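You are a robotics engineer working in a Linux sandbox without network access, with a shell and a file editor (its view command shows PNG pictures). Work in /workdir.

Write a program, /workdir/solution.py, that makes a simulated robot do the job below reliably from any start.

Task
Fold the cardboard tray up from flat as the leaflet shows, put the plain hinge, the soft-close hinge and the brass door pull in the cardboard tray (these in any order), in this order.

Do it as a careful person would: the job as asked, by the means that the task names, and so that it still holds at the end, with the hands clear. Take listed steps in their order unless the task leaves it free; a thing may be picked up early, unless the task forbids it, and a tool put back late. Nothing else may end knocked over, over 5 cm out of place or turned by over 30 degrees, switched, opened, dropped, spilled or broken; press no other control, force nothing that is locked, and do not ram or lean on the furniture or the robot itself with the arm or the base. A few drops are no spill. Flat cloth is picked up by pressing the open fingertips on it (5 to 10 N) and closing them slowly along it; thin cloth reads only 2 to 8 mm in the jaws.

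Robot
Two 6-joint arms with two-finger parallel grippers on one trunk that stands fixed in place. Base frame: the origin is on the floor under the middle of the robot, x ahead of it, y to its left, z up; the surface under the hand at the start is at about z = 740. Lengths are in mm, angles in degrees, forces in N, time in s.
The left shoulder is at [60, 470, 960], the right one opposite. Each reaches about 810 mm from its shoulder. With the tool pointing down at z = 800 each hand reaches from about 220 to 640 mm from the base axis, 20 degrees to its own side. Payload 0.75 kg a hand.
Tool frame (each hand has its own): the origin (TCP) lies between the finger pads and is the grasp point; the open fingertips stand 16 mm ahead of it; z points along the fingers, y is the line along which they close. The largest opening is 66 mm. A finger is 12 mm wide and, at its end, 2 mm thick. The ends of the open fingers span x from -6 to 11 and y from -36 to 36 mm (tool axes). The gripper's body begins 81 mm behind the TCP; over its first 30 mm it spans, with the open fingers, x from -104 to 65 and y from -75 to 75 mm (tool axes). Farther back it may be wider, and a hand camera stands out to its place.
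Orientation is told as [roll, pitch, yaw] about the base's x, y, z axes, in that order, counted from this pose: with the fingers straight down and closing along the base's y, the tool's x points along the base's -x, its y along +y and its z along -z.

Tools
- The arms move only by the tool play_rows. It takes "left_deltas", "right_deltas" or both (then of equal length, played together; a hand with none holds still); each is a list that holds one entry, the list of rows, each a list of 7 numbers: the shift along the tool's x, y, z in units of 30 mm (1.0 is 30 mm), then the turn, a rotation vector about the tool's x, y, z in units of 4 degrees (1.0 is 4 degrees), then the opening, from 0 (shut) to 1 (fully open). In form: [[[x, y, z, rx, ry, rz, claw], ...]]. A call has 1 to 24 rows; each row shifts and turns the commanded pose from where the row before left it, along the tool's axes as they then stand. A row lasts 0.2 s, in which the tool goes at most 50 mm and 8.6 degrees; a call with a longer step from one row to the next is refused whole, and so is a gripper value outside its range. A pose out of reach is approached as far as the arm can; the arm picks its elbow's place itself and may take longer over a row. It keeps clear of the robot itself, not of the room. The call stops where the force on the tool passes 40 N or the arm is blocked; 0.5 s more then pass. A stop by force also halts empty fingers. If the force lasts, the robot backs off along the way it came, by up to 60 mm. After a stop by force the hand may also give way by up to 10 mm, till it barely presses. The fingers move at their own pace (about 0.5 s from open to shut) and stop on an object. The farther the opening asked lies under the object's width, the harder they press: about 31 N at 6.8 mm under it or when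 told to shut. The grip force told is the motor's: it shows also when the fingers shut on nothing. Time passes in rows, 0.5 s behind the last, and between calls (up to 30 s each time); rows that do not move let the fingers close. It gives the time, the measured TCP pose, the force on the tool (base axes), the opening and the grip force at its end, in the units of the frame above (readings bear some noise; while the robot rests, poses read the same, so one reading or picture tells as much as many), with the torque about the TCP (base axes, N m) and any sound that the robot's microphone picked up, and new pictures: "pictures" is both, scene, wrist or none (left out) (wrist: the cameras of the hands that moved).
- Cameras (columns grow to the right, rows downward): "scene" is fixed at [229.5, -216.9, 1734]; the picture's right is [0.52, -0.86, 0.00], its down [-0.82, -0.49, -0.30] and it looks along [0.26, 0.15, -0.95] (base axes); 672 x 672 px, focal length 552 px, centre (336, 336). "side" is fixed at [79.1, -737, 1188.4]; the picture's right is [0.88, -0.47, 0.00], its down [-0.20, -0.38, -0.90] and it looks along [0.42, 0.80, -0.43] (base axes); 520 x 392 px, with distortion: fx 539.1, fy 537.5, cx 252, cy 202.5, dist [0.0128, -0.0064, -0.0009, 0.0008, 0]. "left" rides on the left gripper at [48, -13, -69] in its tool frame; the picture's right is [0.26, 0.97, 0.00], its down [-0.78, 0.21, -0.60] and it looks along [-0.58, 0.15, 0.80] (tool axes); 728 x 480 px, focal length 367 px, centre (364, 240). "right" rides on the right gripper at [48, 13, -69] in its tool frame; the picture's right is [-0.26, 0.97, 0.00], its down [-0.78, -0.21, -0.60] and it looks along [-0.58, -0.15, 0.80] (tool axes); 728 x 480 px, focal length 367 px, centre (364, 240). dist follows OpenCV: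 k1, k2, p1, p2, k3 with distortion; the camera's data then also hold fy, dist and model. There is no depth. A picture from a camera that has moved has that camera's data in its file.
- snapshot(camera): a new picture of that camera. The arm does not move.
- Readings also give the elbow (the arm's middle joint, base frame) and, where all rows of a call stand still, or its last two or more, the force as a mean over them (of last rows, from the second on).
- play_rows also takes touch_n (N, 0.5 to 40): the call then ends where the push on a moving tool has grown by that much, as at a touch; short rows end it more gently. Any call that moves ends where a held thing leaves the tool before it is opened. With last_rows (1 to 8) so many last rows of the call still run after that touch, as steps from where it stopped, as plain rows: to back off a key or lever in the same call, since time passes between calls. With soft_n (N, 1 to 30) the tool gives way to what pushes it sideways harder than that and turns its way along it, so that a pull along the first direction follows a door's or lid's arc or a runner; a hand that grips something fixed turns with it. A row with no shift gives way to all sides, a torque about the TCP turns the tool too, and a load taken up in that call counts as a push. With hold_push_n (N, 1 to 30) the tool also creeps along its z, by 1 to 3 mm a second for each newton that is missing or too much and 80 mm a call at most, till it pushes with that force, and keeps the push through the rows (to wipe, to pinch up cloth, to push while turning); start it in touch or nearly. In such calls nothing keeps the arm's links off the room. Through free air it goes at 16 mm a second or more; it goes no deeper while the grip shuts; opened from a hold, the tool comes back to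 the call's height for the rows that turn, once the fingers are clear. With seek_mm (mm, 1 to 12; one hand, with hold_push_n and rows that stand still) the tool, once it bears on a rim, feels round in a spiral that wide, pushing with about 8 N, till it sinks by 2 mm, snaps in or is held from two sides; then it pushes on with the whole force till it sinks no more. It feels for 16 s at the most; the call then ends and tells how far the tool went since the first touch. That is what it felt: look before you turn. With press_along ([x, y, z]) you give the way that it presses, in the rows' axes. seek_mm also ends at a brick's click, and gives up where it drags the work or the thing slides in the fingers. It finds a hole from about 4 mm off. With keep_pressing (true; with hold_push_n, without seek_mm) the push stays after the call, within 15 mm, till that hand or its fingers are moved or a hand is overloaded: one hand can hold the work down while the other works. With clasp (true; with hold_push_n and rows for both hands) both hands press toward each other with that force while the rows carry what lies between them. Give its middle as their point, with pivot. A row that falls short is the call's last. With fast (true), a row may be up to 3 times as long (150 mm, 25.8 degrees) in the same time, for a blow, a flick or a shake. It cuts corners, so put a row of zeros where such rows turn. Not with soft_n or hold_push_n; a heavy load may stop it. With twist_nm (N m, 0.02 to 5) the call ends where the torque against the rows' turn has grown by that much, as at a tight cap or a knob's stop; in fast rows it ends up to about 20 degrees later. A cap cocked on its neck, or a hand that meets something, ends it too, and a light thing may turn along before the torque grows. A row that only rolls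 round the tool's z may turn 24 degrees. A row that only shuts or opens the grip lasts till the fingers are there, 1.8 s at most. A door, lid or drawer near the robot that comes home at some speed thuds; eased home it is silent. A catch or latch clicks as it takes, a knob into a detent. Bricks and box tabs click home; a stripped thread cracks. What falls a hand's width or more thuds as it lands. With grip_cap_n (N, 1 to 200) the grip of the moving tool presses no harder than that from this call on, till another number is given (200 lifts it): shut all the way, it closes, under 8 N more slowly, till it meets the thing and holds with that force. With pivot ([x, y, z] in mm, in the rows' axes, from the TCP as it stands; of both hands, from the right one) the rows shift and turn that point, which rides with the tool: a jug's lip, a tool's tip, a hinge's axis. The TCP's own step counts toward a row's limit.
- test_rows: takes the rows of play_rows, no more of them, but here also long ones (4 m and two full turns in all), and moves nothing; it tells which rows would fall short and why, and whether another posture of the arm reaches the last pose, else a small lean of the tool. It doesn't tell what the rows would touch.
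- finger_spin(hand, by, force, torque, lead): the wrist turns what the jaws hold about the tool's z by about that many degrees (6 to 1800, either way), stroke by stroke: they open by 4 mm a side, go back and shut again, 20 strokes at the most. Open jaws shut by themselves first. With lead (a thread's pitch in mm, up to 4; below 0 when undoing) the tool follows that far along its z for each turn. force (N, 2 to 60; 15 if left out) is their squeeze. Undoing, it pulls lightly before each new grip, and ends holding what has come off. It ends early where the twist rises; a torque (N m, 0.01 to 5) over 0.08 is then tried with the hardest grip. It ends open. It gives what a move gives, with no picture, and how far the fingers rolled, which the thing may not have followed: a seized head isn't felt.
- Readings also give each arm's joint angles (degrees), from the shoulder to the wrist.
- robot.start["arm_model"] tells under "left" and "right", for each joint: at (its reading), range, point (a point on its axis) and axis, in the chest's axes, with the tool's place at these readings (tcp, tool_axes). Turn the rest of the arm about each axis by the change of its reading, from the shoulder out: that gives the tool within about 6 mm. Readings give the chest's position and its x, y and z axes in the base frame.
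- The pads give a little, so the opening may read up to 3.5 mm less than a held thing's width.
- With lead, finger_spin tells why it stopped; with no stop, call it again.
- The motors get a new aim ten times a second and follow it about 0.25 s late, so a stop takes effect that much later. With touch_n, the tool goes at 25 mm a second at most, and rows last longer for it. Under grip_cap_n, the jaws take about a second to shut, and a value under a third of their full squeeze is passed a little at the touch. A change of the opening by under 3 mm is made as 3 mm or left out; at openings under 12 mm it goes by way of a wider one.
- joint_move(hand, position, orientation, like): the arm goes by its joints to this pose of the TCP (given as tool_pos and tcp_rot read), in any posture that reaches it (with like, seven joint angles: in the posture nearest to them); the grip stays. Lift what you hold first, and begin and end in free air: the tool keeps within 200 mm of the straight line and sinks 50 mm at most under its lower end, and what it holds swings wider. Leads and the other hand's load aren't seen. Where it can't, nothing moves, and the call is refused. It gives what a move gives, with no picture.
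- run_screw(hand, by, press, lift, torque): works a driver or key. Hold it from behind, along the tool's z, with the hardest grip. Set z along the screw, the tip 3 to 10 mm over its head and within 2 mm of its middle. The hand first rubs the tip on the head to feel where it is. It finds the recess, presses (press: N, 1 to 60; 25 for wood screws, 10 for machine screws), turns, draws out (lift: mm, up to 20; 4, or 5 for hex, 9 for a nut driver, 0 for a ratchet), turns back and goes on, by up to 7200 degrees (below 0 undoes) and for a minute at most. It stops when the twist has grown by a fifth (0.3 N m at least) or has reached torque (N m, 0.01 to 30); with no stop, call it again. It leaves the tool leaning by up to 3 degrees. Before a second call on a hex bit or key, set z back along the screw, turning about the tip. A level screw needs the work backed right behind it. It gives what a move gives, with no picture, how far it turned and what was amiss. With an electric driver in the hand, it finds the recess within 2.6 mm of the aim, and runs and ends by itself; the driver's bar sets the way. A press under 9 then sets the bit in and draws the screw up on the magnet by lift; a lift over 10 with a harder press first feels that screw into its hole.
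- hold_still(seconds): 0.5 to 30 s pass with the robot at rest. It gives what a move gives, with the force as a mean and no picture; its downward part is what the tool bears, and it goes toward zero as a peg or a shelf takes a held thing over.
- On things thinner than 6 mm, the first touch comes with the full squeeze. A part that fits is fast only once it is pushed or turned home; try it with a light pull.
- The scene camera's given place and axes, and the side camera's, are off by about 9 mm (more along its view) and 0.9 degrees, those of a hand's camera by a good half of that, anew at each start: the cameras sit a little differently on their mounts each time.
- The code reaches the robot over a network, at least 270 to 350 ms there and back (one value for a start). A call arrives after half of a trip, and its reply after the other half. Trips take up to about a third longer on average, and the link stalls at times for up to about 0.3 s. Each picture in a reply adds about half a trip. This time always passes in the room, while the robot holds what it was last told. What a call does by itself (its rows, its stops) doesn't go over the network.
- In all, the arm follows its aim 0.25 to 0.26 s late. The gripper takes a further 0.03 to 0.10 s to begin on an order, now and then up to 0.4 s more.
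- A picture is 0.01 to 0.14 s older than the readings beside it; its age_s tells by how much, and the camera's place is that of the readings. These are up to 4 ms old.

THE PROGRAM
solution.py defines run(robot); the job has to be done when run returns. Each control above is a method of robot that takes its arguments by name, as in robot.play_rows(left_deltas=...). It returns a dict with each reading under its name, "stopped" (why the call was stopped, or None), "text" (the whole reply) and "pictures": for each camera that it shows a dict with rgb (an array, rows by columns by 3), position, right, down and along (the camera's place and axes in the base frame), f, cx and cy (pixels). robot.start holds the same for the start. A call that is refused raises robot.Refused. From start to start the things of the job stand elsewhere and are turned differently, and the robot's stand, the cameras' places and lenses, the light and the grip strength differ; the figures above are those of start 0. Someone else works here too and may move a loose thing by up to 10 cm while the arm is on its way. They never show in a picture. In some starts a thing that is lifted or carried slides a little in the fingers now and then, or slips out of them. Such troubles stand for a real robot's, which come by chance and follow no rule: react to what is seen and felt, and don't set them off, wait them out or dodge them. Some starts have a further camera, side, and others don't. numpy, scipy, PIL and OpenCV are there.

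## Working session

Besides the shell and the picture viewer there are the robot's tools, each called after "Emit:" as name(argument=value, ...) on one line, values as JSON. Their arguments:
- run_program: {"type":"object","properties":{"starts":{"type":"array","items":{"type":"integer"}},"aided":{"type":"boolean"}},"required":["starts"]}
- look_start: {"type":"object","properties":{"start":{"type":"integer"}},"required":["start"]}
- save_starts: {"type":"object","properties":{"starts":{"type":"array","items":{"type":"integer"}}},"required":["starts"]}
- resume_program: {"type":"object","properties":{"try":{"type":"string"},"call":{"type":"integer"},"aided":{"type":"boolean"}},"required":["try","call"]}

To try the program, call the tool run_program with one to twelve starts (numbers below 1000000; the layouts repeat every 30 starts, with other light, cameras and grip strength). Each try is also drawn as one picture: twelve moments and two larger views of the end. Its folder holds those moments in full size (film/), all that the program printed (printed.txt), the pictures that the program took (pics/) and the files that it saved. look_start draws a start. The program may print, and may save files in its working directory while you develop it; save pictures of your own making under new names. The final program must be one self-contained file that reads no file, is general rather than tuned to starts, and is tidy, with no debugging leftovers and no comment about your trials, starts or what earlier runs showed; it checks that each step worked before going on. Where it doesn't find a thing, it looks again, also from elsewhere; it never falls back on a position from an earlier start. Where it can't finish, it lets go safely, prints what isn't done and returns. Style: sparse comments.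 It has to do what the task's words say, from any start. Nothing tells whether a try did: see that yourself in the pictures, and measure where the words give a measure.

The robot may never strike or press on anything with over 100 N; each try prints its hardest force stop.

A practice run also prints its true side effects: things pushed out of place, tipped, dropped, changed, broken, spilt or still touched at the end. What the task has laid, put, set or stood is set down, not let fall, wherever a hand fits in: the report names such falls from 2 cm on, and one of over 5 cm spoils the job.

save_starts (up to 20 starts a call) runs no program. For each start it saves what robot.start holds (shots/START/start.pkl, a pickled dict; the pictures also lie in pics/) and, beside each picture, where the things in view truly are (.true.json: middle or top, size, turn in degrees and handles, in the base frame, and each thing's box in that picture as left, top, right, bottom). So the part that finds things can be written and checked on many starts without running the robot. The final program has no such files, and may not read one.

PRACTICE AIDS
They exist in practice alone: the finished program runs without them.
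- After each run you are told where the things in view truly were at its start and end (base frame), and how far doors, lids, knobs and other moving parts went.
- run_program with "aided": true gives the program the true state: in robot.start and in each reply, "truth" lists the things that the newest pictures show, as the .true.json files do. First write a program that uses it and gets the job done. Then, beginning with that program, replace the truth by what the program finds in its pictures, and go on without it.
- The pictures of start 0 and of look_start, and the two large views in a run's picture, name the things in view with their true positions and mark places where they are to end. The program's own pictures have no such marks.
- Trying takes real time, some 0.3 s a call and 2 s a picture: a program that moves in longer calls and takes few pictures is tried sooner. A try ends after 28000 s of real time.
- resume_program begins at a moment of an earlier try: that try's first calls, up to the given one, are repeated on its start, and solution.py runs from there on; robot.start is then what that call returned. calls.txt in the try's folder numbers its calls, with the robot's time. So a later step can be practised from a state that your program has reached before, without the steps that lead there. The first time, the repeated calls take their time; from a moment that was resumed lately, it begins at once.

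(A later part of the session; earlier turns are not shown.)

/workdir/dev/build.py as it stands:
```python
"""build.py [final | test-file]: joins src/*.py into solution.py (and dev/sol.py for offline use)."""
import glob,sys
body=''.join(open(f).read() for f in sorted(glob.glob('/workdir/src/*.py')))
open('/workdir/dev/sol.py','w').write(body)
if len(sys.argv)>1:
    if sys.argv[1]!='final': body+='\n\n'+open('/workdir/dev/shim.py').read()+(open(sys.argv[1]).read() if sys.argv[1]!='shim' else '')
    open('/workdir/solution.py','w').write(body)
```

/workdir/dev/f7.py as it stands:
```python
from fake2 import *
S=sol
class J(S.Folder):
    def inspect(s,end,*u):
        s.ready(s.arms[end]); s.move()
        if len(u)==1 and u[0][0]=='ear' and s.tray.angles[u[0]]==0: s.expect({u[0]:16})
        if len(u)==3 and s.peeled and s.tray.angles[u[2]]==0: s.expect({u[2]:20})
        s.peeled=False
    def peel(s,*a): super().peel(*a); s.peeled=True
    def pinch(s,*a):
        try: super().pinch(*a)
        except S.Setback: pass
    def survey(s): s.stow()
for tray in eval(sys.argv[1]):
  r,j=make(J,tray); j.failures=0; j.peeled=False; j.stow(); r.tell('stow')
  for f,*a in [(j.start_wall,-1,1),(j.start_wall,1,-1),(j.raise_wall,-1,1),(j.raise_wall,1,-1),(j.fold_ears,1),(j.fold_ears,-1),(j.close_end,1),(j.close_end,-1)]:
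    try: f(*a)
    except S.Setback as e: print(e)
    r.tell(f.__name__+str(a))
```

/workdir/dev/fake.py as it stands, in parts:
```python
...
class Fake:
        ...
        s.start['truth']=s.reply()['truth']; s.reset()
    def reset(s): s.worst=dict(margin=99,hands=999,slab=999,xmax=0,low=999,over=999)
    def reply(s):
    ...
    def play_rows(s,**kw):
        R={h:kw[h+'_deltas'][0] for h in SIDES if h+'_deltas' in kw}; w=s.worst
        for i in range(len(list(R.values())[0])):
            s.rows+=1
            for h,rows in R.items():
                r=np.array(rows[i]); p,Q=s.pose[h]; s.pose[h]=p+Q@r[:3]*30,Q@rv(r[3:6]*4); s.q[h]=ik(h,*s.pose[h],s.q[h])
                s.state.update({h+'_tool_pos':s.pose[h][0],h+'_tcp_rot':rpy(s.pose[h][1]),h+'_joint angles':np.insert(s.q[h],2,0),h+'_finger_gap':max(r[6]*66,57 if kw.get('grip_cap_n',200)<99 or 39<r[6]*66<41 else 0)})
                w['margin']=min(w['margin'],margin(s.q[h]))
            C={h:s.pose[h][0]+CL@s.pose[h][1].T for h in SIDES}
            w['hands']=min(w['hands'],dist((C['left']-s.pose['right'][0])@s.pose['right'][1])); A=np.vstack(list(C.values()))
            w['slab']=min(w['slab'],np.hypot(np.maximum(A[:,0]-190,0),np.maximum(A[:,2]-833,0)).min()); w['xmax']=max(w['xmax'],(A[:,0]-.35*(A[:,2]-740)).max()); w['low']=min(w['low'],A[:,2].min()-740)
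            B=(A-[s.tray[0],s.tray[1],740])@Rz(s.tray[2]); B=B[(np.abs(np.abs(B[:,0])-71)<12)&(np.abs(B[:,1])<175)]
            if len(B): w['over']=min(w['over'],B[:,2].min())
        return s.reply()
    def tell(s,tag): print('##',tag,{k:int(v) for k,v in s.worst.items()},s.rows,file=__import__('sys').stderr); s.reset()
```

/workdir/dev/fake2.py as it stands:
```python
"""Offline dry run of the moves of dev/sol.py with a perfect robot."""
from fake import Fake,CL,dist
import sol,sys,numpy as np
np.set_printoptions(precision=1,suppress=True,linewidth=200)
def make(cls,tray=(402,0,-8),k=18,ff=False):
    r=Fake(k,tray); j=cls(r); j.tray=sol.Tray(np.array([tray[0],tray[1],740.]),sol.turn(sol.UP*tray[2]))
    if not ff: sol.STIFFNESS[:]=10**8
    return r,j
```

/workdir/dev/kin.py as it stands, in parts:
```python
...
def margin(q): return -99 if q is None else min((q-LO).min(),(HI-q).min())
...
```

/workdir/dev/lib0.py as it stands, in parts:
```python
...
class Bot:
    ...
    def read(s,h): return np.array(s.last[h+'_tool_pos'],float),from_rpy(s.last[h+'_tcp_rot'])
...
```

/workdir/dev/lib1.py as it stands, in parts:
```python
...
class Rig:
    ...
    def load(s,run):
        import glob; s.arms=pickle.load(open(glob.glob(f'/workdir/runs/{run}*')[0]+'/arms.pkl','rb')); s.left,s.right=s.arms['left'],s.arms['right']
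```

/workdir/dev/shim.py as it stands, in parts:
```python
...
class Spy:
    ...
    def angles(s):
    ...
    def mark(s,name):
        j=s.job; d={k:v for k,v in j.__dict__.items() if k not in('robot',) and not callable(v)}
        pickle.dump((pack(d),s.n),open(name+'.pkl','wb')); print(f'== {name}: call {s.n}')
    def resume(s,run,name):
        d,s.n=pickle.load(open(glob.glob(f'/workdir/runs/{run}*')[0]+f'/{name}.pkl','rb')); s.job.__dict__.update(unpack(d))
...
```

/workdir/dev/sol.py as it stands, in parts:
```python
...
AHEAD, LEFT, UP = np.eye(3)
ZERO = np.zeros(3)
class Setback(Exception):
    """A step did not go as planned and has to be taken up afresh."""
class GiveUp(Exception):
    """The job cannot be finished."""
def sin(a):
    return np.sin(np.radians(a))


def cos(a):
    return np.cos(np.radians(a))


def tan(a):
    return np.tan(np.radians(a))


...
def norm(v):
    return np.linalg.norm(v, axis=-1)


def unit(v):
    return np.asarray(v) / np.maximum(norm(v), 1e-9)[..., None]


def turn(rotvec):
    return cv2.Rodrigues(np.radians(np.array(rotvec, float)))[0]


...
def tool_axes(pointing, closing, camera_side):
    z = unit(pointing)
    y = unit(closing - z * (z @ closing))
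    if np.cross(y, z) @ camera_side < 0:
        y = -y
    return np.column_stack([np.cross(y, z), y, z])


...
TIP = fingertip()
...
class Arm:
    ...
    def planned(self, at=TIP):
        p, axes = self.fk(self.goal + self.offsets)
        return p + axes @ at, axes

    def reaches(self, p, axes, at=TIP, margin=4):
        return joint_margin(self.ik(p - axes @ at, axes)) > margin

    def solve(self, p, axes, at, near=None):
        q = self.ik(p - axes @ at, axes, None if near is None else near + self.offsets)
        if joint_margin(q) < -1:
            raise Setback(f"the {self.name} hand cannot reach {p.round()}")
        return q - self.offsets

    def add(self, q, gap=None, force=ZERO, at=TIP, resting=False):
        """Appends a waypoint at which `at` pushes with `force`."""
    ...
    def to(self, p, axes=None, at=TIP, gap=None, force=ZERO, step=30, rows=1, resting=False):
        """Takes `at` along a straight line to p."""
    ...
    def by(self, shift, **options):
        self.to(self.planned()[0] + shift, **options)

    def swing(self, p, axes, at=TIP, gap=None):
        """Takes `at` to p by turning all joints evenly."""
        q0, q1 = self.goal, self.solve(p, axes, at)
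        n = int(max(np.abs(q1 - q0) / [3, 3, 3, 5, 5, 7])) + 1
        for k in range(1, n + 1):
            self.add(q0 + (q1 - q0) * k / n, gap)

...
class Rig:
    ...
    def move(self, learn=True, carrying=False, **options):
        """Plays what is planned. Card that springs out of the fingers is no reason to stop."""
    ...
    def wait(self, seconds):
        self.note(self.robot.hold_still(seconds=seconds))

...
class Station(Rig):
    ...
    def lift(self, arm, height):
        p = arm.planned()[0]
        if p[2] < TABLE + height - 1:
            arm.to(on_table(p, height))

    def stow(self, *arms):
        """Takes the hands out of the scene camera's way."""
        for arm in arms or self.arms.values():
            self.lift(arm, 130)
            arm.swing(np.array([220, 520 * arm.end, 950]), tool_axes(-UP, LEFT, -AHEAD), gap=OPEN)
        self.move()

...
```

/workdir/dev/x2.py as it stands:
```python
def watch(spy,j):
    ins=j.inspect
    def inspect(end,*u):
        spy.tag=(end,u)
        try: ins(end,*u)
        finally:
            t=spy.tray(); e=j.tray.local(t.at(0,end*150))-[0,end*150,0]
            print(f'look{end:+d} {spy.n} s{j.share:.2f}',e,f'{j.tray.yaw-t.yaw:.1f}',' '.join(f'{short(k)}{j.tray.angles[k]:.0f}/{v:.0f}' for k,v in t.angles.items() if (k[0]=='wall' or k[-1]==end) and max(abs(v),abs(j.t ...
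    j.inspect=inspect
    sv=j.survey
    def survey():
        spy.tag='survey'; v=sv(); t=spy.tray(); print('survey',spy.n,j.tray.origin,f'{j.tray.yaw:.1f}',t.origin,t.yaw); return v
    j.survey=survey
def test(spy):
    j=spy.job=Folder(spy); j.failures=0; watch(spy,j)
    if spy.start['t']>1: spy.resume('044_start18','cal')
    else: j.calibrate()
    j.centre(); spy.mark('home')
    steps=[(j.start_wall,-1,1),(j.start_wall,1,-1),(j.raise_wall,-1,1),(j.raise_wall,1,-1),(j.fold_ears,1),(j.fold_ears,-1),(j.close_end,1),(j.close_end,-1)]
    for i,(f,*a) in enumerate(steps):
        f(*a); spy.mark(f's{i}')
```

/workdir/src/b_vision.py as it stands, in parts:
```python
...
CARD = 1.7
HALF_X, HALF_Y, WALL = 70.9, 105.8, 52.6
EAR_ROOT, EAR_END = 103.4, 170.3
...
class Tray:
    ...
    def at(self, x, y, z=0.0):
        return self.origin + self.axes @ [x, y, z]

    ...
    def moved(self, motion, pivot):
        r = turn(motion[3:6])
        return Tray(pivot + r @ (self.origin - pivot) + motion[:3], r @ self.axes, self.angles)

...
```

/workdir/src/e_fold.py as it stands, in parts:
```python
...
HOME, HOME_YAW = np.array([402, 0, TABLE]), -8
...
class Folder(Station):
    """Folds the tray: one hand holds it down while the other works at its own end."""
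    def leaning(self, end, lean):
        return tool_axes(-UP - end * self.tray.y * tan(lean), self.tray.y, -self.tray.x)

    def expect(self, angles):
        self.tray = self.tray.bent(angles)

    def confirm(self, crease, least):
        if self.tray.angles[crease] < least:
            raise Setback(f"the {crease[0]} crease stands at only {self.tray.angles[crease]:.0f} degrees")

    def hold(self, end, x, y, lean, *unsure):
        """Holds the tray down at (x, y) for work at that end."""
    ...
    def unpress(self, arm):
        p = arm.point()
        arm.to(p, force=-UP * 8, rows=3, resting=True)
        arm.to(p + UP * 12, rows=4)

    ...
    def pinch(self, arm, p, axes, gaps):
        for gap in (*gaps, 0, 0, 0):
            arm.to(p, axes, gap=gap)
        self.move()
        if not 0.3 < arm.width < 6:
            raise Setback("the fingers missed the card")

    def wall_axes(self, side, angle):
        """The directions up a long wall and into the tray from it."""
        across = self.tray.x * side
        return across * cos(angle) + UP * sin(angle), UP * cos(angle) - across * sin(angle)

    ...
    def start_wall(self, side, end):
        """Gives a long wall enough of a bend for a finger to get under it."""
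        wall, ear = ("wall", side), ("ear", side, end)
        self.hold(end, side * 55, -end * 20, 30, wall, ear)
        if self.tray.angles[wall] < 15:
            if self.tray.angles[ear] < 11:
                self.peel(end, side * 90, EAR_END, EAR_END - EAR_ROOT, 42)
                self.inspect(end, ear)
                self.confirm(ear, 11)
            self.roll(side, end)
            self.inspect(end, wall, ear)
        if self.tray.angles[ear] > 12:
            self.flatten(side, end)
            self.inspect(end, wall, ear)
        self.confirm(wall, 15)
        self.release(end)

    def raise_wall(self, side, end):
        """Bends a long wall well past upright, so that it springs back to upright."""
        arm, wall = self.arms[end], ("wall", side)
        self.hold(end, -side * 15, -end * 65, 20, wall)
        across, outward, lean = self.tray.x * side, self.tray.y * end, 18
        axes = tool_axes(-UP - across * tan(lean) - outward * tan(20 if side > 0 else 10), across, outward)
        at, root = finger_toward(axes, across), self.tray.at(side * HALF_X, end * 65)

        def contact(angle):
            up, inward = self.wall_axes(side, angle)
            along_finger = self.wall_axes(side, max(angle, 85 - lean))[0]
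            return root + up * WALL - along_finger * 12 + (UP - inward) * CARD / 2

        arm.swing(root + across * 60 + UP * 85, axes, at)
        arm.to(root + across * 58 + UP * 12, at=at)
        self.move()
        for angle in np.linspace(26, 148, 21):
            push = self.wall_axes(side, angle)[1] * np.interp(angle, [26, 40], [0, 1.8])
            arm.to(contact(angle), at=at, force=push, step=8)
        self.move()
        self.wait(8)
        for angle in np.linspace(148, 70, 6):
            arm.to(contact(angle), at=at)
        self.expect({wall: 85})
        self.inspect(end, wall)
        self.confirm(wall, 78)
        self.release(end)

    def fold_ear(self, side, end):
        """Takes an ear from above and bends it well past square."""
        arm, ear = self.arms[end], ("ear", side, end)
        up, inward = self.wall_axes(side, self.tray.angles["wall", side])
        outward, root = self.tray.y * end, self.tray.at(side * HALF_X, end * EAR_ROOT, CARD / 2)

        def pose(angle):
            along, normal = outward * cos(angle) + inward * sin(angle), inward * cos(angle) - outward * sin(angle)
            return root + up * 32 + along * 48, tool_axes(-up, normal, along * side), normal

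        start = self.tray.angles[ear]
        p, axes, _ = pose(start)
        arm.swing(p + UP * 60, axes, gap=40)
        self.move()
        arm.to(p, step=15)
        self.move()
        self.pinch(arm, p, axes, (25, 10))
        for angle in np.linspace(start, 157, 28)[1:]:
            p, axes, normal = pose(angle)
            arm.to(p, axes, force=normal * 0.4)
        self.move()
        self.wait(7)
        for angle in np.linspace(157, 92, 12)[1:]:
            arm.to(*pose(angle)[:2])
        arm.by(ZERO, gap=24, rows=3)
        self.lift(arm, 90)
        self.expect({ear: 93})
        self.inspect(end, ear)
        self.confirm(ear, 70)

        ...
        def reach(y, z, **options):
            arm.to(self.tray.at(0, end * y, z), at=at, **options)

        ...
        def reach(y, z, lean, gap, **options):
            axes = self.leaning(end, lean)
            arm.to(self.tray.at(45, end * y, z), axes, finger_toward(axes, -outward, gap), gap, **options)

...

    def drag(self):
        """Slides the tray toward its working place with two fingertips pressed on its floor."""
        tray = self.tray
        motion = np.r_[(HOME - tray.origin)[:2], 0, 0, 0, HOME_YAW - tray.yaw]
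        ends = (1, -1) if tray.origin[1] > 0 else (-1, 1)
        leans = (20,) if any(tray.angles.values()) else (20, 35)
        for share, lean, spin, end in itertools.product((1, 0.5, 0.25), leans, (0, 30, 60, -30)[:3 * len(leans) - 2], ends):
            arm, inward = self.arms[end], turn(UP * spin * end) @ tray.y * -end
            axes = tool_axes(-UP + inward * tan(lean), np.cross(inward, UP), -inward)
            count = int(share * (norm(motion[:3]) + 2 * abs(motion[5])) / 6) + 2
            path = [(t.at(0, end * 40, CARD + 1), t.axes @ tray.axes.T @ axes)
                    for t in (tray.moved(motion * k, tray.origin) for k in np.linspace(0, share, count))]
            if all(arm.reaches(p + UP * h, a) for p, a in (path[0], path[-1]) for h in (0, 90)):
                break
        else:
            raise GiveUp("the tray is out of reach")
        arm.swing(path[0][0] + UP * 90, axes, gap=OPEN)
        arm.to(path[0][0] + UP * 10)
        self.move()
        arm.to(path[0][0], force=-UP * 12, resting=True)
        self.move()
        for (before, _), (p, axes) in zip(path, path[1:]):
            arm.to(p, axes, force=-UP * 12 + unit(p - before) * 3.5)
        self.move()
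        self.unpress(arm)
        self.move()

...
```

Emit:
resume_program(try="044_start18", call=39, aided=true)

```text
start 18: the program ran to its end; ended at 207 s after 48 calls; force stops 0; side effects: none; picture: runs/045_start18/film.png
truly, at the start (base frame, mm): cardboard tray middle [444.0, -6.0, 741.0], turned -80.0 degrees; plain hinge middle [343.0, -306.0, 750.0], turned -1.0 degrees; cardboard tray inside top [448.0, -5.0, 742.0], turned -80.0 degrees; soft-close hinge middle [554.0, -272.0, 754.0], turned -169.0 degrees; brass door pull middle [368.0, 429.0, 754.0], turned -5.0 degrees; cardboard tray right front ear middle [374.0, -156.0, 741.0], turned to 0.0 degrees (shut 90.0, open 0.0); cardboard tray right outer wall middle [467.0, -136.0, 741.0], turned to 0.0 degrees (shut 90.0, open 0.0); cardboard tray right wall top middle [472.0, -164.0, 741.0], turned to 0.0 degrees (shut 90.0, open 0.0); cardboard tray left front ear middle [326.0, 110.0, 741.0], turned to 0.0 degrees (shut 90.0, open 0.0); cardboard tray right inner wall middle [477.0, -191.0, 741.0], turned to 0.0 degrees (shut 90.0, open 0.0); cardboard tray left outer wall middle [421.0, 124.0, 741.0], turned to 0.0 degrees (shut 90.0, open 0.0); cardboard tray left wall top middle [416.0, 152.0, 741.0], turned to 0.0 degrees (shut 90.0, open 0.0); cardboard tray front wall middle [349.0, -23.0, 741.0], turned to 0.0 degrees (shut 90.0, open 0.0); cardboard tray left inner wall middle [411.0, 179.0, 741.0], turned to 0.0 degrees (shut 90.0, open 0.0); cardboard tray right back ear middle [562.0, -122.0, 741.0], turned to 0.0 degrees (shut 90.0, open 0.0); cardboard tray left back ear middle [515.0, 144.0, 741.0], turned to 0.0 degrees (shut 90.0, open 0.0)
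truly, at the end (base frame, mm): cardboard tray middle [401.0, 0.0, 741.0], turned -95.0 degrees; plain hinge middle [343.0, -306.0, 750.0], turned -1.0 degrees; cardboard tray inside top [405.0, 0.0, 742.0], turned -95.0 degrees; soft-close hinge middle [554.0, -272.0, 754.0], turned -169.0 degrees; brass door pull middle [368.0, 429.0, 754.0], turned -5.0 degrees; cardboard tray right inner wall middle [385.0, -187.0, 741.0], turned to 0.0 degrees (shut 90.0, open 0.0); cardboard tray left inner wall middle [416.0, 188.0, 741.0], turned to -0.0 degrees (shut 90.0, open 0.0); cardboard tray left front ear middle [317.0, 143.0, 741.0], turned to 0.1 degrees (shut 90.0, open 0.0)
truly, parts that move: cardboard tray right front ear turns from 90 (shut) to 0 (open) degrees: 0 at the start, 0 to 0.2 on the way, 0.2 at the end; cardboard tray right outer wall turns from 90 (shut) to 0 (open) degrees: 0 at the start, 0 to 0.3 on the way, 0.1 at the end; cardboard tray right wall top turns from 90 (shut) to 0 (open) degrees: 0 at the start, 0 to 0 on the way, -0 at the end; cardboard tray left front ear turns from 90 (shut) to 0 (open) degrees: 0 at the start, 0 to 0.1 on the way, 0.1 at the end; cardboard tray right inner wall turns from 90 (shut) to 0 (open) degrees: 0 at the start, 0 to 0 on the way, 0 at the end; cardboard tray left outer wall turns from 90 (shut) to 0 (open) degrees: 0 at the start, 0 to 0.1 on the way, 0.1 at the end; cardboard tray left wall top turns from 90 (shut) to 0 (open) degrees: 0 at the start, -0.1 to 0 on the way, -0.1 at the end; cardboard tray front wall turns from 90 (shut) to 0 (open) degrees: 0 at the start, 0 to 0.5 on the way, 0.4 at the end
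survey 47 [407.6   1.6 740. ] 5.6 [405.   2. 740.] 6.000000000000001
survey 55 [407.    2.7 740. ] 5.2 [404.   3. 740.] 5.0
survey 63 [409.8   1.2 740. ] 2.4 [407.   2. 740.] 2.0
survey 71 [403.   -6.1 740. ] -0.6 [400.  -6. 740.] 0.0
survey 79 [397.6   2.8 740. ] -3.5 [395.   3. 740.] -3.0000000000000004
survey 87 [403.4   0.1 740. ] -4.8 [401.   0. 740.] -5.0
Traceback (most recent call last):
  File "solution.py", line 1155, in run
    try: test(spy)
         ~~~~^^^^^
  File "solution.py", line 1175, in test
    j.centre(); spy.mark('home')
    ~~~~~~~~^^
  File "solution.py", line 1100, in centre
    raise Setback("the tray does not slide into place")
<run_path>.Setback: the tray does not slide into place
```

```bash
cd /workdir; python3 - <<'E'
s=open('src/e_fold.py').read()
s=s[:s.index('    def drag(self):')]+'''    def drag_path(self, end, y, motion):
        """Poses of a fingertip that takes the tray through this motion, or None if they are out of reach."""
        tray, arm = self.tray, self.arms[end]
        stages = [tray.moved(motion * k, tray.origin)
                  for k in np.linspace(0, 1, int((norm(motion[:3]) + 2.5 * abs(motion[5])) / 7) + 2)]
        stances = [(0, 15, 0), (-25, 15, 0), (-25, 15, 40)]
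        if max(tray.angles.values()) < 35:
            stances += [(-45, 25, 0), (-45, 25, 40), (-45, 35, 40)]
        for x, lean, spin in stances:
            axes = tray.axes.T @ turn(UP * spin * end) @ self.leaning(end, lean)
            path = [(stage.at(x, end * y, CARD + 1), stage.axes @ axes) for stage in stages]
            if all(arm.reaches(p + UP * height, a) for p, a in (path[0], path[-1]) for height in (0, 90)):
                return path
        return None

    def drag(self):
        """Slides the tray toward its working place under pressing fingertips; it takes two to turn it."""
        motion = np.r_[(HOME - self.tray.origin)[:2], 0, 0, 0, HOME_YAW - self.tray.yaw]
        spots = {end: 135 if self.tray.angles["outer", end] < 8 else 42 for end in self.arms}
        paths = {self.arms[end]: self.drag_path(end, y, motion) for end, y in spots.items()}
        if not all(paths.values()) or sum(spots.values()) < 150:
            end, motion[5] = (1 if self.tray.origin[1] > 0 else -1), 0
            paths = {self.arms[end]: self.drag_path(end, 42, motion) or self.drag_path(end, spots[end], motion)}
        if not all(paths.values()):
            raise GiveUp("the tray is out of reach")
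        for arm, ((p, axes), *_) in paths.items():
            arm.swing(p + UP * 90, axes, gap=0)
            arm.to(p + UP * 10)
        self.move()
        for arm, path in paths.items():
            arm.to(path[0][0], force=-UP * 8, resting=True)
        self.move()
        for arm, path in paths.items():
            for (before, _), (p, axes) in zip(path, path[1:]):
                arm.add(arm.solve(p, axes, TIP, arm.goal), force=-UP * 8 + unit(p - before) * 3.2)
        self.move()
        for arm in paths:
            self.unpress(arm)
        self.move()

    def centre(self):
        for _ in range(6):
            if norm((self.tray.origin - HOME)[:2]) < 10 and abs(self.tray.yaw - HOME_YAW) < 3:
                return
            self.drag()
            self.survey()
        raise Setback("the tray does not slide into place")
'''
open('src/e_fold.py','w').write(s)
E
cat > dev/f8.py <<'E'
from fake2 import *
import json
S=sol
for k in range(30):
  t=[o for o in (lambda d:d if isinstance(d,list) else d['things'])(json.load(open(f'/workdir/shots/{k}/pics/000_scene.true.json'))) if o['name']=='cardboard tray'][0]
  tray=(*t['centre'][:2],t['yaw']%180-90)
  r,j=make(S.Folder,tray); j.stow(); r.reset()
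  j.drag(); r.tell(f'{k} {tray} '+str([int(a.planned()[0][2])<800 for a in j.arms.values()]))
E
cd dev; python3 build.py x2.py; python3 f8.py
```

```text
## 0 (416.0, -23.0, -13.0) [True, True] {'margin': 23, 'hands': 169, 'slab': 116, 'xmax': 531, 'low': 67, 'over': 67} 68
## 1 (416.0, 42.0, 11.0) [True, True] {'margin': 22, 'hands': 168, 'slab': 122, 'xmax': 525, 'low': 67, 'over': 72} 76
## 2 (515.0, -40.0, 11.0) [True, True] {'margin': 14, 'hands': 168, 'slab': 122, 'xmax': 624, 'low': 67, 'over': 71} 89
## 3 (445.0, -77.0, 8.0) [True, True] {'margin': 22, 'hands': 169, 'slab': 122, 'xmax': 546, 'low': 67, 'over': 73} 81
## 4 (442.0, 4.0, -20.0) [True, True] {'margin': 18, 'hands': 169, 'slab': 121, 'xmax': 575, 'low': 67, 'over': 71} 74
## 5 (465.0, 70.0, -20.0) [True, True] {'margin': 20, 'hands': 168, 'slab': 123, 'xmax': 598, 'low': 67, 'over': 72} 81
## 6 (512.0, -14.0, 8.0) [True, True] {'margin': 14, 'hands': 167, 'slab': 122, 'xmax': 612, 'low': 67, 'over': 71} 87
## 7 (424.0, -13.0, -35.0) [True, True] {'margin': 7, 'hands': 168, 'slab': 65, 'xmax': 586, 'low': 66, 'over': 71} 84
## 8 (438.0, 51.0, 13.0) [True, True] {'margin': 16, 'hands': 168, 'slab': 122, 'xmax': 553, 'low': 67, 'over': 71} 81
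## 9 (485.0, -56.0, -7.0) [True, True] {'margin': 11, 'hands': 167, 'slab': 122, 'xmax': 582, 'low': 66, 'over': 71} 82
## 10 (421.0, -18.0, 7.0) [True, True] {'margin': 29, 'hands': 169, 'slab': 122, 'xmax': 519, 'low': 67, 'over': 72} 69
## 11 (435.0, 85.0, -33.0) [True, True] {'margin': 18, 'hands': 169, 'slab': 80, 'xmax': 594, 'low': 67, 'over': 71} 85
## 12 (404.0, -126.0, -13.0) [True, True] {'margin': 10, 'hands': 169, 'slab': 104, 'xmax': 518, 'low': 66, 'over': 67} 87
## 13 (437.0, -127.0, 6.0) [True, True] {'margin': 16, 'hands': 168, 'slab': 124, 'xmax': 532, 'low': 67, 'over': 67} 88
## 14 (388.0, -56.0, 2.0) [True, True] {'margin': 29, 'hands': 168, 'slab': 123, 'xmax': 506, 'low': 67, 'over': 67} 71
## 15 (384.0, 147.0, -7.0) [True, True] {'margin': 20, 'hands': 169, 'slab': 103, 'xmax': 505, 'low': 67, 'over': 71} 85
## 16 (499.0, 50.0, -20.0) [True, True] {'margin': 12, 'hands': 168, 'slab': 123, 'xmax': 631, 'low': 66, 'over': 71} 86
## 17 (415.0, 132.0, -32.0) [True, True] {'margin': 23, 'hands': 169, 'slab': 63, 'xmax': 573, 'low': 67, 'over': 72} 91
## 18 (444.0, -6.0, 10.0) [True, True] {'margin': 23, 'hands': 169, 'slab': 122, 'xmax': 551, 'low': 67, 'over': 72} 74
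## 19 (371.0, -11.0, -26.0) [True, True] {'margin': 23, 'hands': 170, 'slab': 35, 'xmax': 517, 'low': 67, 'over': 71} 73
## 20 (414.0, 4.0, -38.0) [True, True] {'margin': 9, 'hands': 168, 'slab': 46, 'xmax': 580, 'low': 66, 'over': 71} 81
## 21 (496.0, 96.0, -29.0) [True, True] {'margin': 9, 'hands': 168, 'slab': 123, 'xmax': 648, 'low': 66, 'over': 71} 95
## 22 (393.0, -15.0, -22.0) [True, True] {'margin': 22, 'hands': 169, 'slab': 67, 'xmax': 530, 'low': 67, 'over': 72} 70
## 23 (482.0, 45.0, -21.0) [True, True] {'margin': 14, 'hands': 168, 'slab': 123, 'xmax': 617, 'low': 67, 'over': 71} 83
## 24 (489.0, -72.0, -2.0) [True, True] {'margin': 12, 'hands': 169, 'slab': 122, 'xmax': 571, 'low': 66, 'over': 72} 85
## 25 (505.0, 27.0, 3.0) [True, True] {'margin': 14, 'hands': 167, 'slab': 122, 'xmax': 590, 'low': 67, 'over': 71} 85
## 26 (368.0, -124.0, 10.0) [True, True] {'margin': 25, 'hands': 169, 'slab': 77, 'xmax': 503, 'low': 67, 'over': 67} 87
## 27 (426.0, -88.0, 15.0) [True, True] {'margin': 25, 'hands': 170, 'slab': 120, 'xmax': 547, 'low': 68, 'over': 73} 83
## 28 (504.0, 21.0, -8.0) [True, True] {'margin': 16, 'hands': 167, 'slab': 122, 'xmax': 604, 'low': 67, 'over': 71} 79
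## 29 (422.0, 8.0, 14.0) [True, True] {'margin': 23, 'hands': 169, 'slab': 119, 'xmax': 540, 'low': 67, 'over': 72} 72
```

Emit:
resume_program(try="044_start18", call=39, aided=true)

```text
start 18: the program ran to its end; ended at 388 s after 107 calls; force stops 0; side effects: fittings left back ear is still touched; fittings right side is still touched; picture: runs/046_start18/film.png
truly, at the start (base frame, mm): cardboard tray middle [444.0, -6.0, 741.0], turned -80.0 degrees; plain hinge middle [343.0, -306.0, 750.0], turned -1.0 degrees; cardboard tray inside top [448.0, -5.0, 742.0], turned -80.0 degrees; soft-close hinge middle [554.0, -272.0, 754.0], turned -169.0 degrees; brass door pull middle [368.0, 429.0, 754.0], turned -5.0 degrees; cardboard tray right front ear middle [374.0, -156.0, 741.0], turned to 0.0 degrees (shut 90.0, open 0.0); cardboard tray right outer wall middle [467.0, -136.0, 741.0], turned to 0.0 degrees (shut 90.0, open 0.0); cardboard tray right wall top middle [472.0, -164.0, 741.0], turned to 0.0 degrees (shut 90.0, open 0.0); cardboard tray left front ear middle [326.0, 110.0, 741.0], turned to 0.0 degrees (shut 90.0, open 0.0); cardboard tray right inner wall middle [477.0, -191.0, 741.0], turned to 0.0 degrees (shut 90.0, open 0.0); cardboard tray left outer wall middle [421.0, 124.0, 741.0], turned to 0.0 degrees (shut 90.0, open 0.0); cardboard tray left wall top middle [416.0, 152.0, 741.0], turned to 0.0 degrees (shut 90.0, open 0.0); cardboard tray front wall middle [349.0, -23.0, 741.0], turned to 0.0 degrees (shut 90.0, open 0.0); cardboard tray left inner wall middle [411.0, 179.0, 741.0], turned to 0.0 degrees (shut 90.0, open 0.0); cardboard tray right back ear middle [562.0, -122.0, 741.0], turned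 to 0.0 degrees (shut 90.0, open 0.0); cardboard tray left back ear middle [515.0, 144.0, 741.0], turned to 0.0 degrees (shut 90.0, open 0.0)
truly, at the end (base frame, mm): cardboard tray middle [401.0, 3.0, 741.0], turned -98.0 degrees; plain hinge middle [343.0, -306.0, 750.0], turned -1.0 degrees; cardboard tray inside top [405.0, 3.0, 742.0], turned -98.0 degrees; soft-close hinge middle [560.0, -269.0, 754.0], turned -173.0 degrees; brass door pull middle [368.0, 429.0, 754.0], turned -5.0 degrees; cardboard tray right outer wall middle [384.0, -127.0, 741.0], turned to -0.1 degrees (shut 90.0, open 0.0); cardboard tray left back ear middle [495.0, 127.0, 765.0], turned to -2.7 degrees (shut 90.0, open 0.0); cardboard tray right wall top middle [380.0, -156.0, 741.0], turned to 0.7 degrees (shut 90.0, open 0.0); cardboard tray right inner wall middle [376.0, -183.0, 742.0], turned to 0.6 degrees (shut 90.0, open 0.0); cardboard tray right back ear middle [457.0, -141.0, 765.0], turned to 0.0 degrees (shut 90.0, open 0.0); cardboard tray right front ear middle [308.0, -120.0, 765.0], turned to -4.6 degrees (shut 90.0, open 0.0); cardboard tray left wall top middle [423.0, 162.0, 741.0], turned to -0.2 degrees (shut 90.0, open 0.0); cardboard tray left outer wall middle [419.0, 134.0, 741.0], turned to 0.2 degrees (shut 90.0, open 0.0); cardboard tray left inner wall middle [427.0, 190.0, 741.0], turned to 0.3 degrees (shut 90.0, open 0.0); cardboard tray left front ear middle [374.0, 109.0, 768.0], turned to 93.5 degrees (shut 90.0, open 0.0); cardboard tray back wall middle [476.0, -7.0, 767.0], turned to 81.5 degrees (shut 90.0, open 0.0)
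truly, parts that move: cardboard tray right front ear turns from 90 (shut) to 0 (open) degrees: 0 at the start, -17.8 to 0 on the way, -4.6 at the end; cardboard tray right outer wall turns from 90 (shut) to 0 (open) degrees: 0 at the start, -0.1 to 0.3 on the way, -0.1 at the end; cardboard tray right wall top turns from 90 (shut) to 0 (open) degrees: 0 at the start, 0 to 0.7 on the way, 0.7 at the end; cardboard tray left front ear turns from 90 (shut) to 0 (open) degrees: 0 at the start, -19.3 to 157.7 on the way, 93.5 at the end; cardboard tray right inner wall turns from 90 (shut) to 0 (open) degrees: 0 at the start, 0 to 0.6 on the way, 0.6 at the end; cardboard tray left outer wall turns from 90 (shut) to 0 (open) degrees: 0 at the start, -0.1 to 0.3 on the way, 0.2 at the end; cardboard tray left wall top turns from 90 (shut) to 0 (open) degrees: 0 at the start, -0.2 to 0.5 on the way, -0.2 at the end; cardboard tray front wall turns from 90 (shut) to 0 (open) degrees: 0 at the start, 0 to 145.6 on the way, 83.3 at the end
survey 47 [407.7  -0.7 740. ] -5.8 [405.   0. 740.] -6.000000000000001
== home: call 47
look+1 49 s0.99 [-2.4  0.9  0.2] 0.2 
look+1 52 s0.99 [-2.6  0.8  0.2] 0.2 
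look+1 60 s1.00 [-3.2  0.   0.4] 0.1 e-+11/12
look+1 68 s0.99 [-3.   1.   0.1] 0.1 w-29/28 e-+19/20
look+1 72 s1.00 [-2.6 -0.2  0.7] -0.0 w-23/21 e-+5/7
== s0: call 74
look-1 76 s0.62 [-3.  -0.5  0.4] 0.1 w-21/21
look-1 79 s0.95 [-3.1 -0.7  0.6] -0.0 w-23/21
look-1 87 s0.92 [-3.3  0.   0.9] 0.0 w-23/21 e+-13/14
look-1 98 s0.99 [-1.7 -1.2  0.3] -0.4 w-22/21 w+26/27 e+-20/20
look-1 102 s0.95 [-2.8 -1.3  0.3] -0.2 w-23/21 w+20/20 e+-6/7
== s1: call 104
look+1 106 s0.99 [-3.1  0.3  0.2] 0.0 w-21/21 w+20/20 e-+6/7
look+1 109 s0.99 [-3.2  0.3  0.3] 0.1 w-21/21 w+20/20 e-+6/7
look+1 114 s0.89 [-6.1 -0.2  0.9] -0.3 w-84/86 w+20/20 e-+-3/-2
== s2: call 116
look-1 118 s0.92 [-1.9 -0.6  0.1] -0.6 w-84/86 w+20/20 e--0/-5 e+-6/7
look-1 121 s0.92 [-2.1 -0.3  0.3] -0.6 w-84/86 w+20/20 e--0/-5 e+-6/7
look-1 126 s0.92 [-2.8 -0.9  0.4] -0.3 w-84/86 w+82/84 e--0/-5
== s3: call 128
look+1 130 s0.90 [-3.5  0.5  0. ] -0.1 w-85/86 w+82/84 e-+-3/-2
look+1 133 s0.89 [-3.5  0.5  0.2] -0.1 w-85/86 w+82/84 e-+-3/-2
look+1 143 s0.90 [-3.4  0.3  0. ] 0.2 w-83/83 w+82/84 e-+93/94
Traceback (most recent call last):
  File "solution.py", line 1168, in run
    try: test(spy)
         ~~~~^^^^^
  File "solution.py", line 1191, in test
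    f(*a); spy.mark(f's{i}')
    ~^^^^
  File "solution.py", line 972, in fold_ears
    self.fold_ear(*ear[1:])
    ~~~~~~~~~~~~~^^^^^^^^^^
  File "solution.py", line 956, in fold_ear
    arm.to(p, axes, force=normal * 0.4)
    ~~~~~~^^^^^^^^^^^^^^^^^^^^^^^^^^^^^
  File "solution.py", line 185, in to
    q = self.solve(p0 + (p - p0) * k, axes0 @ turn(w * k), at, self.goal)
  File "solution.py", line 165, in solve
    raise Setback(f"the {self.name} hand cannot reach {p.round()}")
<run_path>.Setback: the left hand cannot reach [469.  53. 775.]
```

```bash
cd /workdir; python3 - <<'E'
s=open('src/e_fold.py').read()
s=s.replace("return root + up * 32 + along * 48, tool_axes(-up, normal, along * side), normal","return root + up * 32 + along * 48, tool_axes(along * tan(skew) - up, normal, along * side), normal")
s=s.replace('''        arm, ear = self.arms[end], ("ear", side, end)
        up, inward''','''        arm, ear, skew = self.arms[end], ("ear", side, end), 14 if side > 0 else 0
        up, inward''')
s=s.replace("if self.tray.angles[ear] < 11:","if self.tray.angles[ear] < 9:").replace("self.confirm(ear, 11)","self.confirm(ear, 9)").replace("EAR_END - EAR_ROOT, 42)","EAR_END - EAR_ROOT, 46)")
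open('src/e_fold.py','w').write(s)
s=open('dev/x2.py').read()
s=s[:s.index('def test')]
open('dev/watch.py','w').write(s)
open('dev/x2.py','w').write('''def test(spy):
    j=spy.job=Folder(spy); j.failures=0; watch(spy,j)
    spy.resume('046_start18','s3')
    steps=[(j.start_wall,-1,1),(j.start_wall,1,-1),(j.raise_wall,-1,1),(j.raise_wall,1,-1),(j.fold_ears,1),(j.fold_ears,-1),(j.close_end,1),(j.close_end,-1)]
    for i,(f,*a) in enumerate(steps):
        if i>3: f(*a); spy.mark(f's{i}')
''')
s=open('dev/build.py').read()
s=s.replace("open('/workdir/dev/shim.py').read()+","open('/workdir/dev/shim.py').read()+open('/workdir/dev/watch.py').read()+")
open('dev/build.py','w').write(s)
E
cd dev; python3 build.py x2.py; python3 f7.py '[(402,0,-8),(412,-3,-11),(395,8,-5)]' 2>&1 | grep -v click
```

```text
## stow {'margin': 38, 'hands': 155, 'slab': 192, 'xmax': 385, 'low': 285, 'over': 332} 24
## start_wall[-1, 1] {'margin': 26, 'hands': 62, 'slab': 32, 'xmax': 486, 'low': 22, 'over': 53} 287
## start_wall[1, -1] {'margin': 7, 'hands': 54, 'slab': 99, 'xmax': 556, 'low': 16, 'over': 54} 592
## raise_wall[-1, 1] {'margin': 28, 'hands': 10, 'slab': 16, 'xmax': 477, 'low': 63, 'over': 71} 686
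## raise_wall[1, -1] {'margin': 8, 'hands': 31, 'slab': 137, 'xmax': 557, 'low': 45, 'over': 66} 797
## fold_ears[1] {'margin': 3, 'hands': 32, 'slab': 77, 'xmax': 547, 'low': 76, 'over': 79} 1032
## fold_ears[-1] {'margin': 16, 'hands': 29, 'slab': 37, 'xmax': 518, 'low': 77, 'over': 79} 1260
## close_end[1] {'margin': 13, 'hands': 14, 'slab': 47, 'xmax': 541, 'low': 61, 'over': 72} 1595
## close_end[-1] {'margin': 23, 'hands': 15, 'slab': 27, 'xmax': 499, 'low': 63, 'over': 70} 1922
## stow {'margin': 38, 'hands': 155, 'slab': 192, 'xmax': 385, 'low': 285, 'over': 332} 24
## start_wall[-1, 1] {'margin': 26, 'hands': 63, 'slab': 53, 'xmax': 508, 'low': 22, 'over': 53} 289
## start_wall[1, -1] {'margin': 8, 'hands': 54, 'slab': 97, 'xmax': 561, 'low': 16, 'over': 54} 601
## raise_wall[-1, 1] {'margin': 28, 'hands': 10, 'slab': 28, 'xmax': 483, 'low': 63, 'over': 72} 694
## raise_wall[1, -1] {'margin': 9, 'hands': 31, 'slab': 151, 'xmax': 563, 'low': 45, 'over': 68} 805
## fold_ears[1] {'margin': 28, 'hands': 32, 'slab': 94, 'xmax': 459, 'low': 76, 'over': 79} 922
## fold_ears[-1] {'margin': 14, 'hands': 30, 'slab': 38, 'xmax': 522, 'low': 76, 'over': 79} 1153
## close_end[1] {'margin': 11, 'hands': 13, 'slab': 53, 'xmax': 563, 'low': 61, 'over': 72} 1487
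## close_end[-1] {'margin': 23, 'hands': 15, 'slab': 31, 'xmax': 504, 'low': 63, 'over': 70} 1817
## stow {'margin': 38, 'hands': 155, 'slab': 192, 'xmax': 385, 'low': 285, 'over': 329} 24
## start_wall[-1, 1] {'margin': 17, 'hands': 62, 'slab': 15, 'xmax': 466, 'low': 22, 'over': 53} 281
## start_wall[1, -1] {'margin': 6, 'hands': 54, 'slab': 105, 'xmax': 562, 'low': 15, 'over': 54} 586
## raise_wall[-1, 1] {'margin': 27, 'hands': 10, 'slab': 7, 'xmax': 477, 'low': 63, 'over': 71} 681
## raise_wall[1, -1] {'margin': 4, 'hands': 32, 'slab': 126, 'xmax': 556, 'low': 45, 'over': 66} 795
## fold_ears[1] {'margin': 10, 'hands': 32, 'slab': 63, 'xmax': 535, 'low': 76, 'over': 79} 1024
## fold_ears[-1] {'margin': 14, 'hands': 29, 'slab': 39, 'xmax': 517, 'low': 76, 'over': 79} 1253
## close_end[1] {'margin': 14, 'hands': 15, 'slab': 38, 'xmax': 524, 'low': 61, 'over': 72} 1585
## close_end[-1] {'margin': 22, 'hands': 15, 'slab': 26, 'xmax': 497, 'low': 62, 'over': 70} 1914
the left hand cannot reach [513. 132. 833.]
```

```bash
cd /workdir; python3 - <<'E'
s=open('src/e_fold.py').read()
old=s[s.index('    def fold_ear(self, side, end):'):s.index('        self.lift(arm, 90)\n        self.expect({ear: 93})')]
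new='''    def fold_ear(self, side, end):
        """Takes an ear from above and bends it well past square."""
        arm, ear, skew = self.arms[end], ("ear", side, end), 9 if side > 0 else 0
        outward, root = self.tray.y * end, self.tray.at(side * HALF_X, end * EAR_ROOT, CARD / 2)

        def pose(angle, wall=88):
            up, inward = self.wall_axes(side, wall)
            along, normal = outward * cos(angle) + inward * sin(angle), inward * cos(angle) - outward * sin(angle)
            return root + up * 32 + along * 48, tool_axes(along * tan(skew) - up, normal, along * side)

        start = self.tray.angles[ear]
        p, axes = pose(start)
        arm.swing(p + UP * 50, axes, gap=40)
        self.move()
        arm.to(p, step=15)
        self.move()
        self.pinch(arm, p, axes, (25, 10))
        for angle in np.linspace(start, 157, 28)[1:]:
            arm.to(*pose(angle), force=unit(pose(angle + 1)[0] - pose(angle)[0]) * 0.4)
        self.move()
        self.wait(7)
        for angle in np.linspace(157, 92, 12)[1:]:
            arm.to(*pose(angle))
        arm.by(ZERO, gap=24, rows=3)
'''
s=s.replace(old,new).replace("        self.lift(arm, 90)\n        self.expect({ear: 93})","        self.expect({ear: 93})")
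s=s.replace("self.hold(end, -side * 15, -end * 65, 20, wall)","self.hold(end, -side * 15, -end * 68, 25, wall)")
s=s.replace("self.tray.y * end, 18\n","self.tray.y * end, 18 if side > 0 else 14\n").replace("tan(20 if side > 0 else 10)","tan(22 if side > 0 else 14)")
open('src/e_fold.py','w').write(s)
E
cd dev; python3 build.py x2.py; python3 f7.py '[(402,0,-8),(412,-3,-11),(395,8,-5)]' 2>&1 | grep -v click
```

```text
## stow {'margin': 38, 'hands': 155, 'slab': 192, 'xmax': 385, 'low': 285, 'over': 332} 24
## start_wall[-1, 1] {'margin': 26, 'hands': 62, 'slab': 32, 'xmax': 486, 'low': 22, 'over': 53} 287
## start_wall[1, -1] {'margin': 7, 'hands': 54, 'slab': 99, 'xmax': 556, 'low': 16, 'over': 54} 592
## raise_wall[-1, 1] {'margin': 29, 'hands': 31, 'slab': 24, 'xmax': 478, 'low': 59, 'over': 68} 682
## raise_wall[1, -1] {'margin': 9, 'hands': 48, 'slab': 139, 'xmax': 556, 'low': 42, 'over': 62} 789
## fold_ears[1] {'margin': 10, 'hands': 30, 'slab': 84, 'xmax': 530, 'low': 76, 'over': 79} 1010
## fold_ears[-1] {'margin': 19, 'hands': 28, 'slab': 45, 'xmax': 503, 'low': 77, 'over': 79} 1231
## close_end[1] {'margin': 13, 'hands': 14, 'slab': 47, 'xmax': 541, 'low': 61, 'over': 72} 1566
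## close_end[-1] {'margin': 23, 'hands': 15, 'slab': 27, 'xmax': 499, 'low': 63, 'over': 70} 1894
## stow {'margin': 38, 'hands': 155, 'slab': 192, 'xmax': 385, 'low': 285, 'over': 332} 24
## start_wall[-1, 1] {'margin': 26, 'hands': 63, 'slab': 53, 'xmax': 508, 'low': 22, 'over': 53} 289
## start_wall[1, -1] {'margin': 8, 'hands': 54, 'slab': 97, 'xmax': 561, 'low': 16, 'over': 54} 601
## raise_wall[-1, 1] {'margin': 29, 'hands': 31, 'slab': 36, 'xmax': 481, 'low': 59, 'over': 68} 690
## raise_wall[1, -1] {'margin': 10, 'hands': 47, 'slab': 153, 'xmax': 562, 'low': 42, 'over': 62} 797
## fold_ears[1] {'margin': 4, 'hands': 30, 'slab': 101, 'xmax': 546, 'low': 76, 'over': 79} 1020
## fold_ears[-1] {'margin': 18, 'hands': 28, 'slab': 44, 'xmax': 519, 'low': 77, 'over': 79} 1241
## close_end[1] {'margin': 11, 'hands': 14, 'slab': 53, 'xmax': 563, 'low': 61, 'over': 72} 1576
## close_end[-1] {'margin': 23, 'hands': 15, 'slab': 31, 'xmax': 504, 'low': 63, 'over': 70} 1906
## stow {'margin': 38, 'hands': 155, 'slab': 192, 'xmax': 385, 'low': 285, 'over': 329} 24
## start_wall[-1, 1] {'margin': 17, 'hands': 62, 'slab': 15, 'xmax': 466, 'low': 22, 'over': 53} 281
## start_wall[1, -1] {'margin': 6, 'hands': 54, 'slab': 105, 'xmax': 562, 'low': 15, 'over': 54} 586
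## raise_wall[-1, 1] {'margin': 28, 'hands': 31, 'slab': 15, 'xmax': 478, 'low': 59, 'over': 68} 677
## raise_wall[1, -1] {'margin': 6, 'hands': 49, 'slab': 127, 'xmax': 556, 'low': 42, 'over': 60} 787
## fold_ears[1] {'margin': 15, 'hands': 30, 'slab': 71, 'xmax': 519, 'low': 76, 'over': 79} 1008
## fold_ears[-1] {'margin': 18, 'hands': 28, 'slab': 47, 'xmax': 502, 'low': 76, 'over': 79} 1229
## close_end[1] {'margin': 14, 'hands': 15, 'slab': 38, 'xmax': 524, 'low': 61, 'over': 72} 1561
## close_end[-1] {'margin': 22, 'hands': 15, 'slab': 26, 'xmax': 497, 'low': 62, 'over': 70} 1890
```

```bash
cd /workdir/dev; python3 - <<'E'
s=open('fake.py').read()
s=s.replace("low=999,over=999)","low=999,over=999,slack=999,joint=0)")
s=s.replace("w['margin']=min(w['margin'],margin(s.q[h]))","""mg=np.minimum(s.q[h]-[-175,-104,-99,-175,-105,-175],[175,70,178,175,126,175]-s.q[h])
                if mg.min()<w['margin']: w['margin'],w['joint']=mg.min(),mg.argmin()+1
                w['slack']=min(w['slack'],605.9-np.linalg.norm(s.pose[h][0]-200*s.pose[h][1][:,2]-[60,470*(1 if h=='left' else -1),960]))""")
open('fake.py','w').write(s)
E
python3 f7.py '[(402,0,-8),(412,-3,-11),(400,5,-7)]' 2>&1 | grep -v 'click\|stow'
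```

```text
## start_wall[-1, 1] {'margin': 26, 'hands': 62, 'slab': 32, 'xmax': 486, 'low': 22, 'over': 53, 'slack': 137, 'joint': 4} 287
## start_wall[1, -1] {'margin': 7, 'hands': 54, 'slab': 99, 'xmax': 556, 'low': 16, 'over': 54, 'slack': 55, 'joint': 6} 592
## raise_wall[-1, 1] {'margin': 29, 'hands': 31, 'slab': 24, 'xmax': 478, 'low': 59, 'over': 68, 'slack': 137, 'joint': 2} 682
## raise_wall[1, -1] {'margin': 9, 'hands': 48, 'slab': 139, 'xmax': 556, 'low': 42, 'over': 62, 'slack': 29, 'joint': 2} 789
## fold_ears[1] {'margin': 10, 'hands': 30, 'slab': 84, 'xmax': 530, 'low': 76, 'over': 79, 'slack': 25, 'joint': 2} 1010
## fold_ears[-1] {'margin': 19, 'hands': 28, 'slab': 45, 'xmax': 503, 'low': 77, 'over': 79, 'slack': 58, 'joint': 2} 1231
## close_end[1] {'margin': 13, 'hands': 14, 'slab': 47, 'xmax': 541, 'low': 61, 'over': 72, 'slack': 39, 'joint': 2} 1566
## close_end[-1] {'margin': 23, 'hands': 15, 'slab': 27, 'xmax': 499, 'low': 63, 'over': 70, 'slack': 74, 'joint': 2} 1894
## start_wall[-1, 1] {'margin': 26, 'hands': 63, 'slab': 53, 'xmax': 508, 'low': 22, 'over': 53, 'slack': 118, 'joint': 2} 289
## start_wall[1, -1] {'margin': 8, 'hands': 54, 'slab': 97, 'xmax': 561, 'low': 16, 'over': 54, 'slack': 38, 'joint': 6} 601
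## raise_wall[-1, 1] {'margin': 29, 'hands': 31, 'slab': 36, 'xmax': 481, 'low': 59, 'over': 68, 'slack': 118, 'joint': 2} 690
## raise_wall[1, -1] {'margin': 10, 'hands': 47, 'slab': 153, 'xmax': 562, 'low': 42, 'over': 62, 'slack': 33, 'joint': 2} 797
## fold_ears[1] {'margin': 4, 'hands': 30, 'slab': 101, 'xmax': 546, 'low': 76, 'over': 79, 'slack': 10, 'joint': 2} 1020
## fold_ears[-1] {'margin': 18, 'hands': 28, 'slab': 44, 'xmax': 519, 'low': 77, 'over': 79, 'slack': 58, 'joint': 6} 1241
## close_end[1] {'margin': 11, 'hands': 14, 'slab': 53, 'xmax': 563, 'low': 61, 'over': 72, 'slack': 30, 'joint': 2} 1576
## close_end[-1] {'margin': 23, 'hands': 15, 'slab': 31, 'xmax': 504, 'low': 63, 'over': 70, 'slack': 74, 'joint': 2} 1906
## start_wall[-1, 1] {'margin': 23, 'hands': 62, 'slab': 26, 'xmax': 480, 'low': 22, 'over': 53, 'slack': 145, 'joint': 4} 290
## start_wall[1, -1] {'margin': 7, 'hands': 54, 'slab': 102, 'xmax': 558, 'low': 16, 'over': 54, 'slack': 62, 'joint': 6} 595
## raise_wall[-1, 1] {'margin': 28, 'hands': 31, 'slab': 21, 'xmax': 478, 'low': 59, 'over': 68, 'slack': 133, 'joint': 2} 685
## raise_wall[1, -1] {'margin': 7, 'hands': 49, 'slab': 135, 'xmax': 555, 'low': 42, 'over': 60, 'slack': 24, 'joint': 2} 794
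## fold_ears[1] {'margin': 12, 'hands': 30, 'slab': 80, 'xmax': 526, 'low': 76, 'over': 79, 'slack': 32, 'joint': 2} 1014
## fold_ears[-1] {'margin': 18, 'hands': 28, 'slab': 46, 'xmax': 503, 'low': 77, 'over': 79, 'slack': 54, 'joint': 2} 1235
## close_end[1] {'margin': 13, 'hands': 15, 'slab': 44, 'xmax': 535, 'low': 61, 'over': 72, 'slack': 38, 'joint': 2} 1570
## close_end[-1] {'margin': 23, 'hands': 15, 'slab': 27, 'xmax': 499, 'low': 62, 'over': 70, 'slack': 70, 'joint': 2} 1899
```

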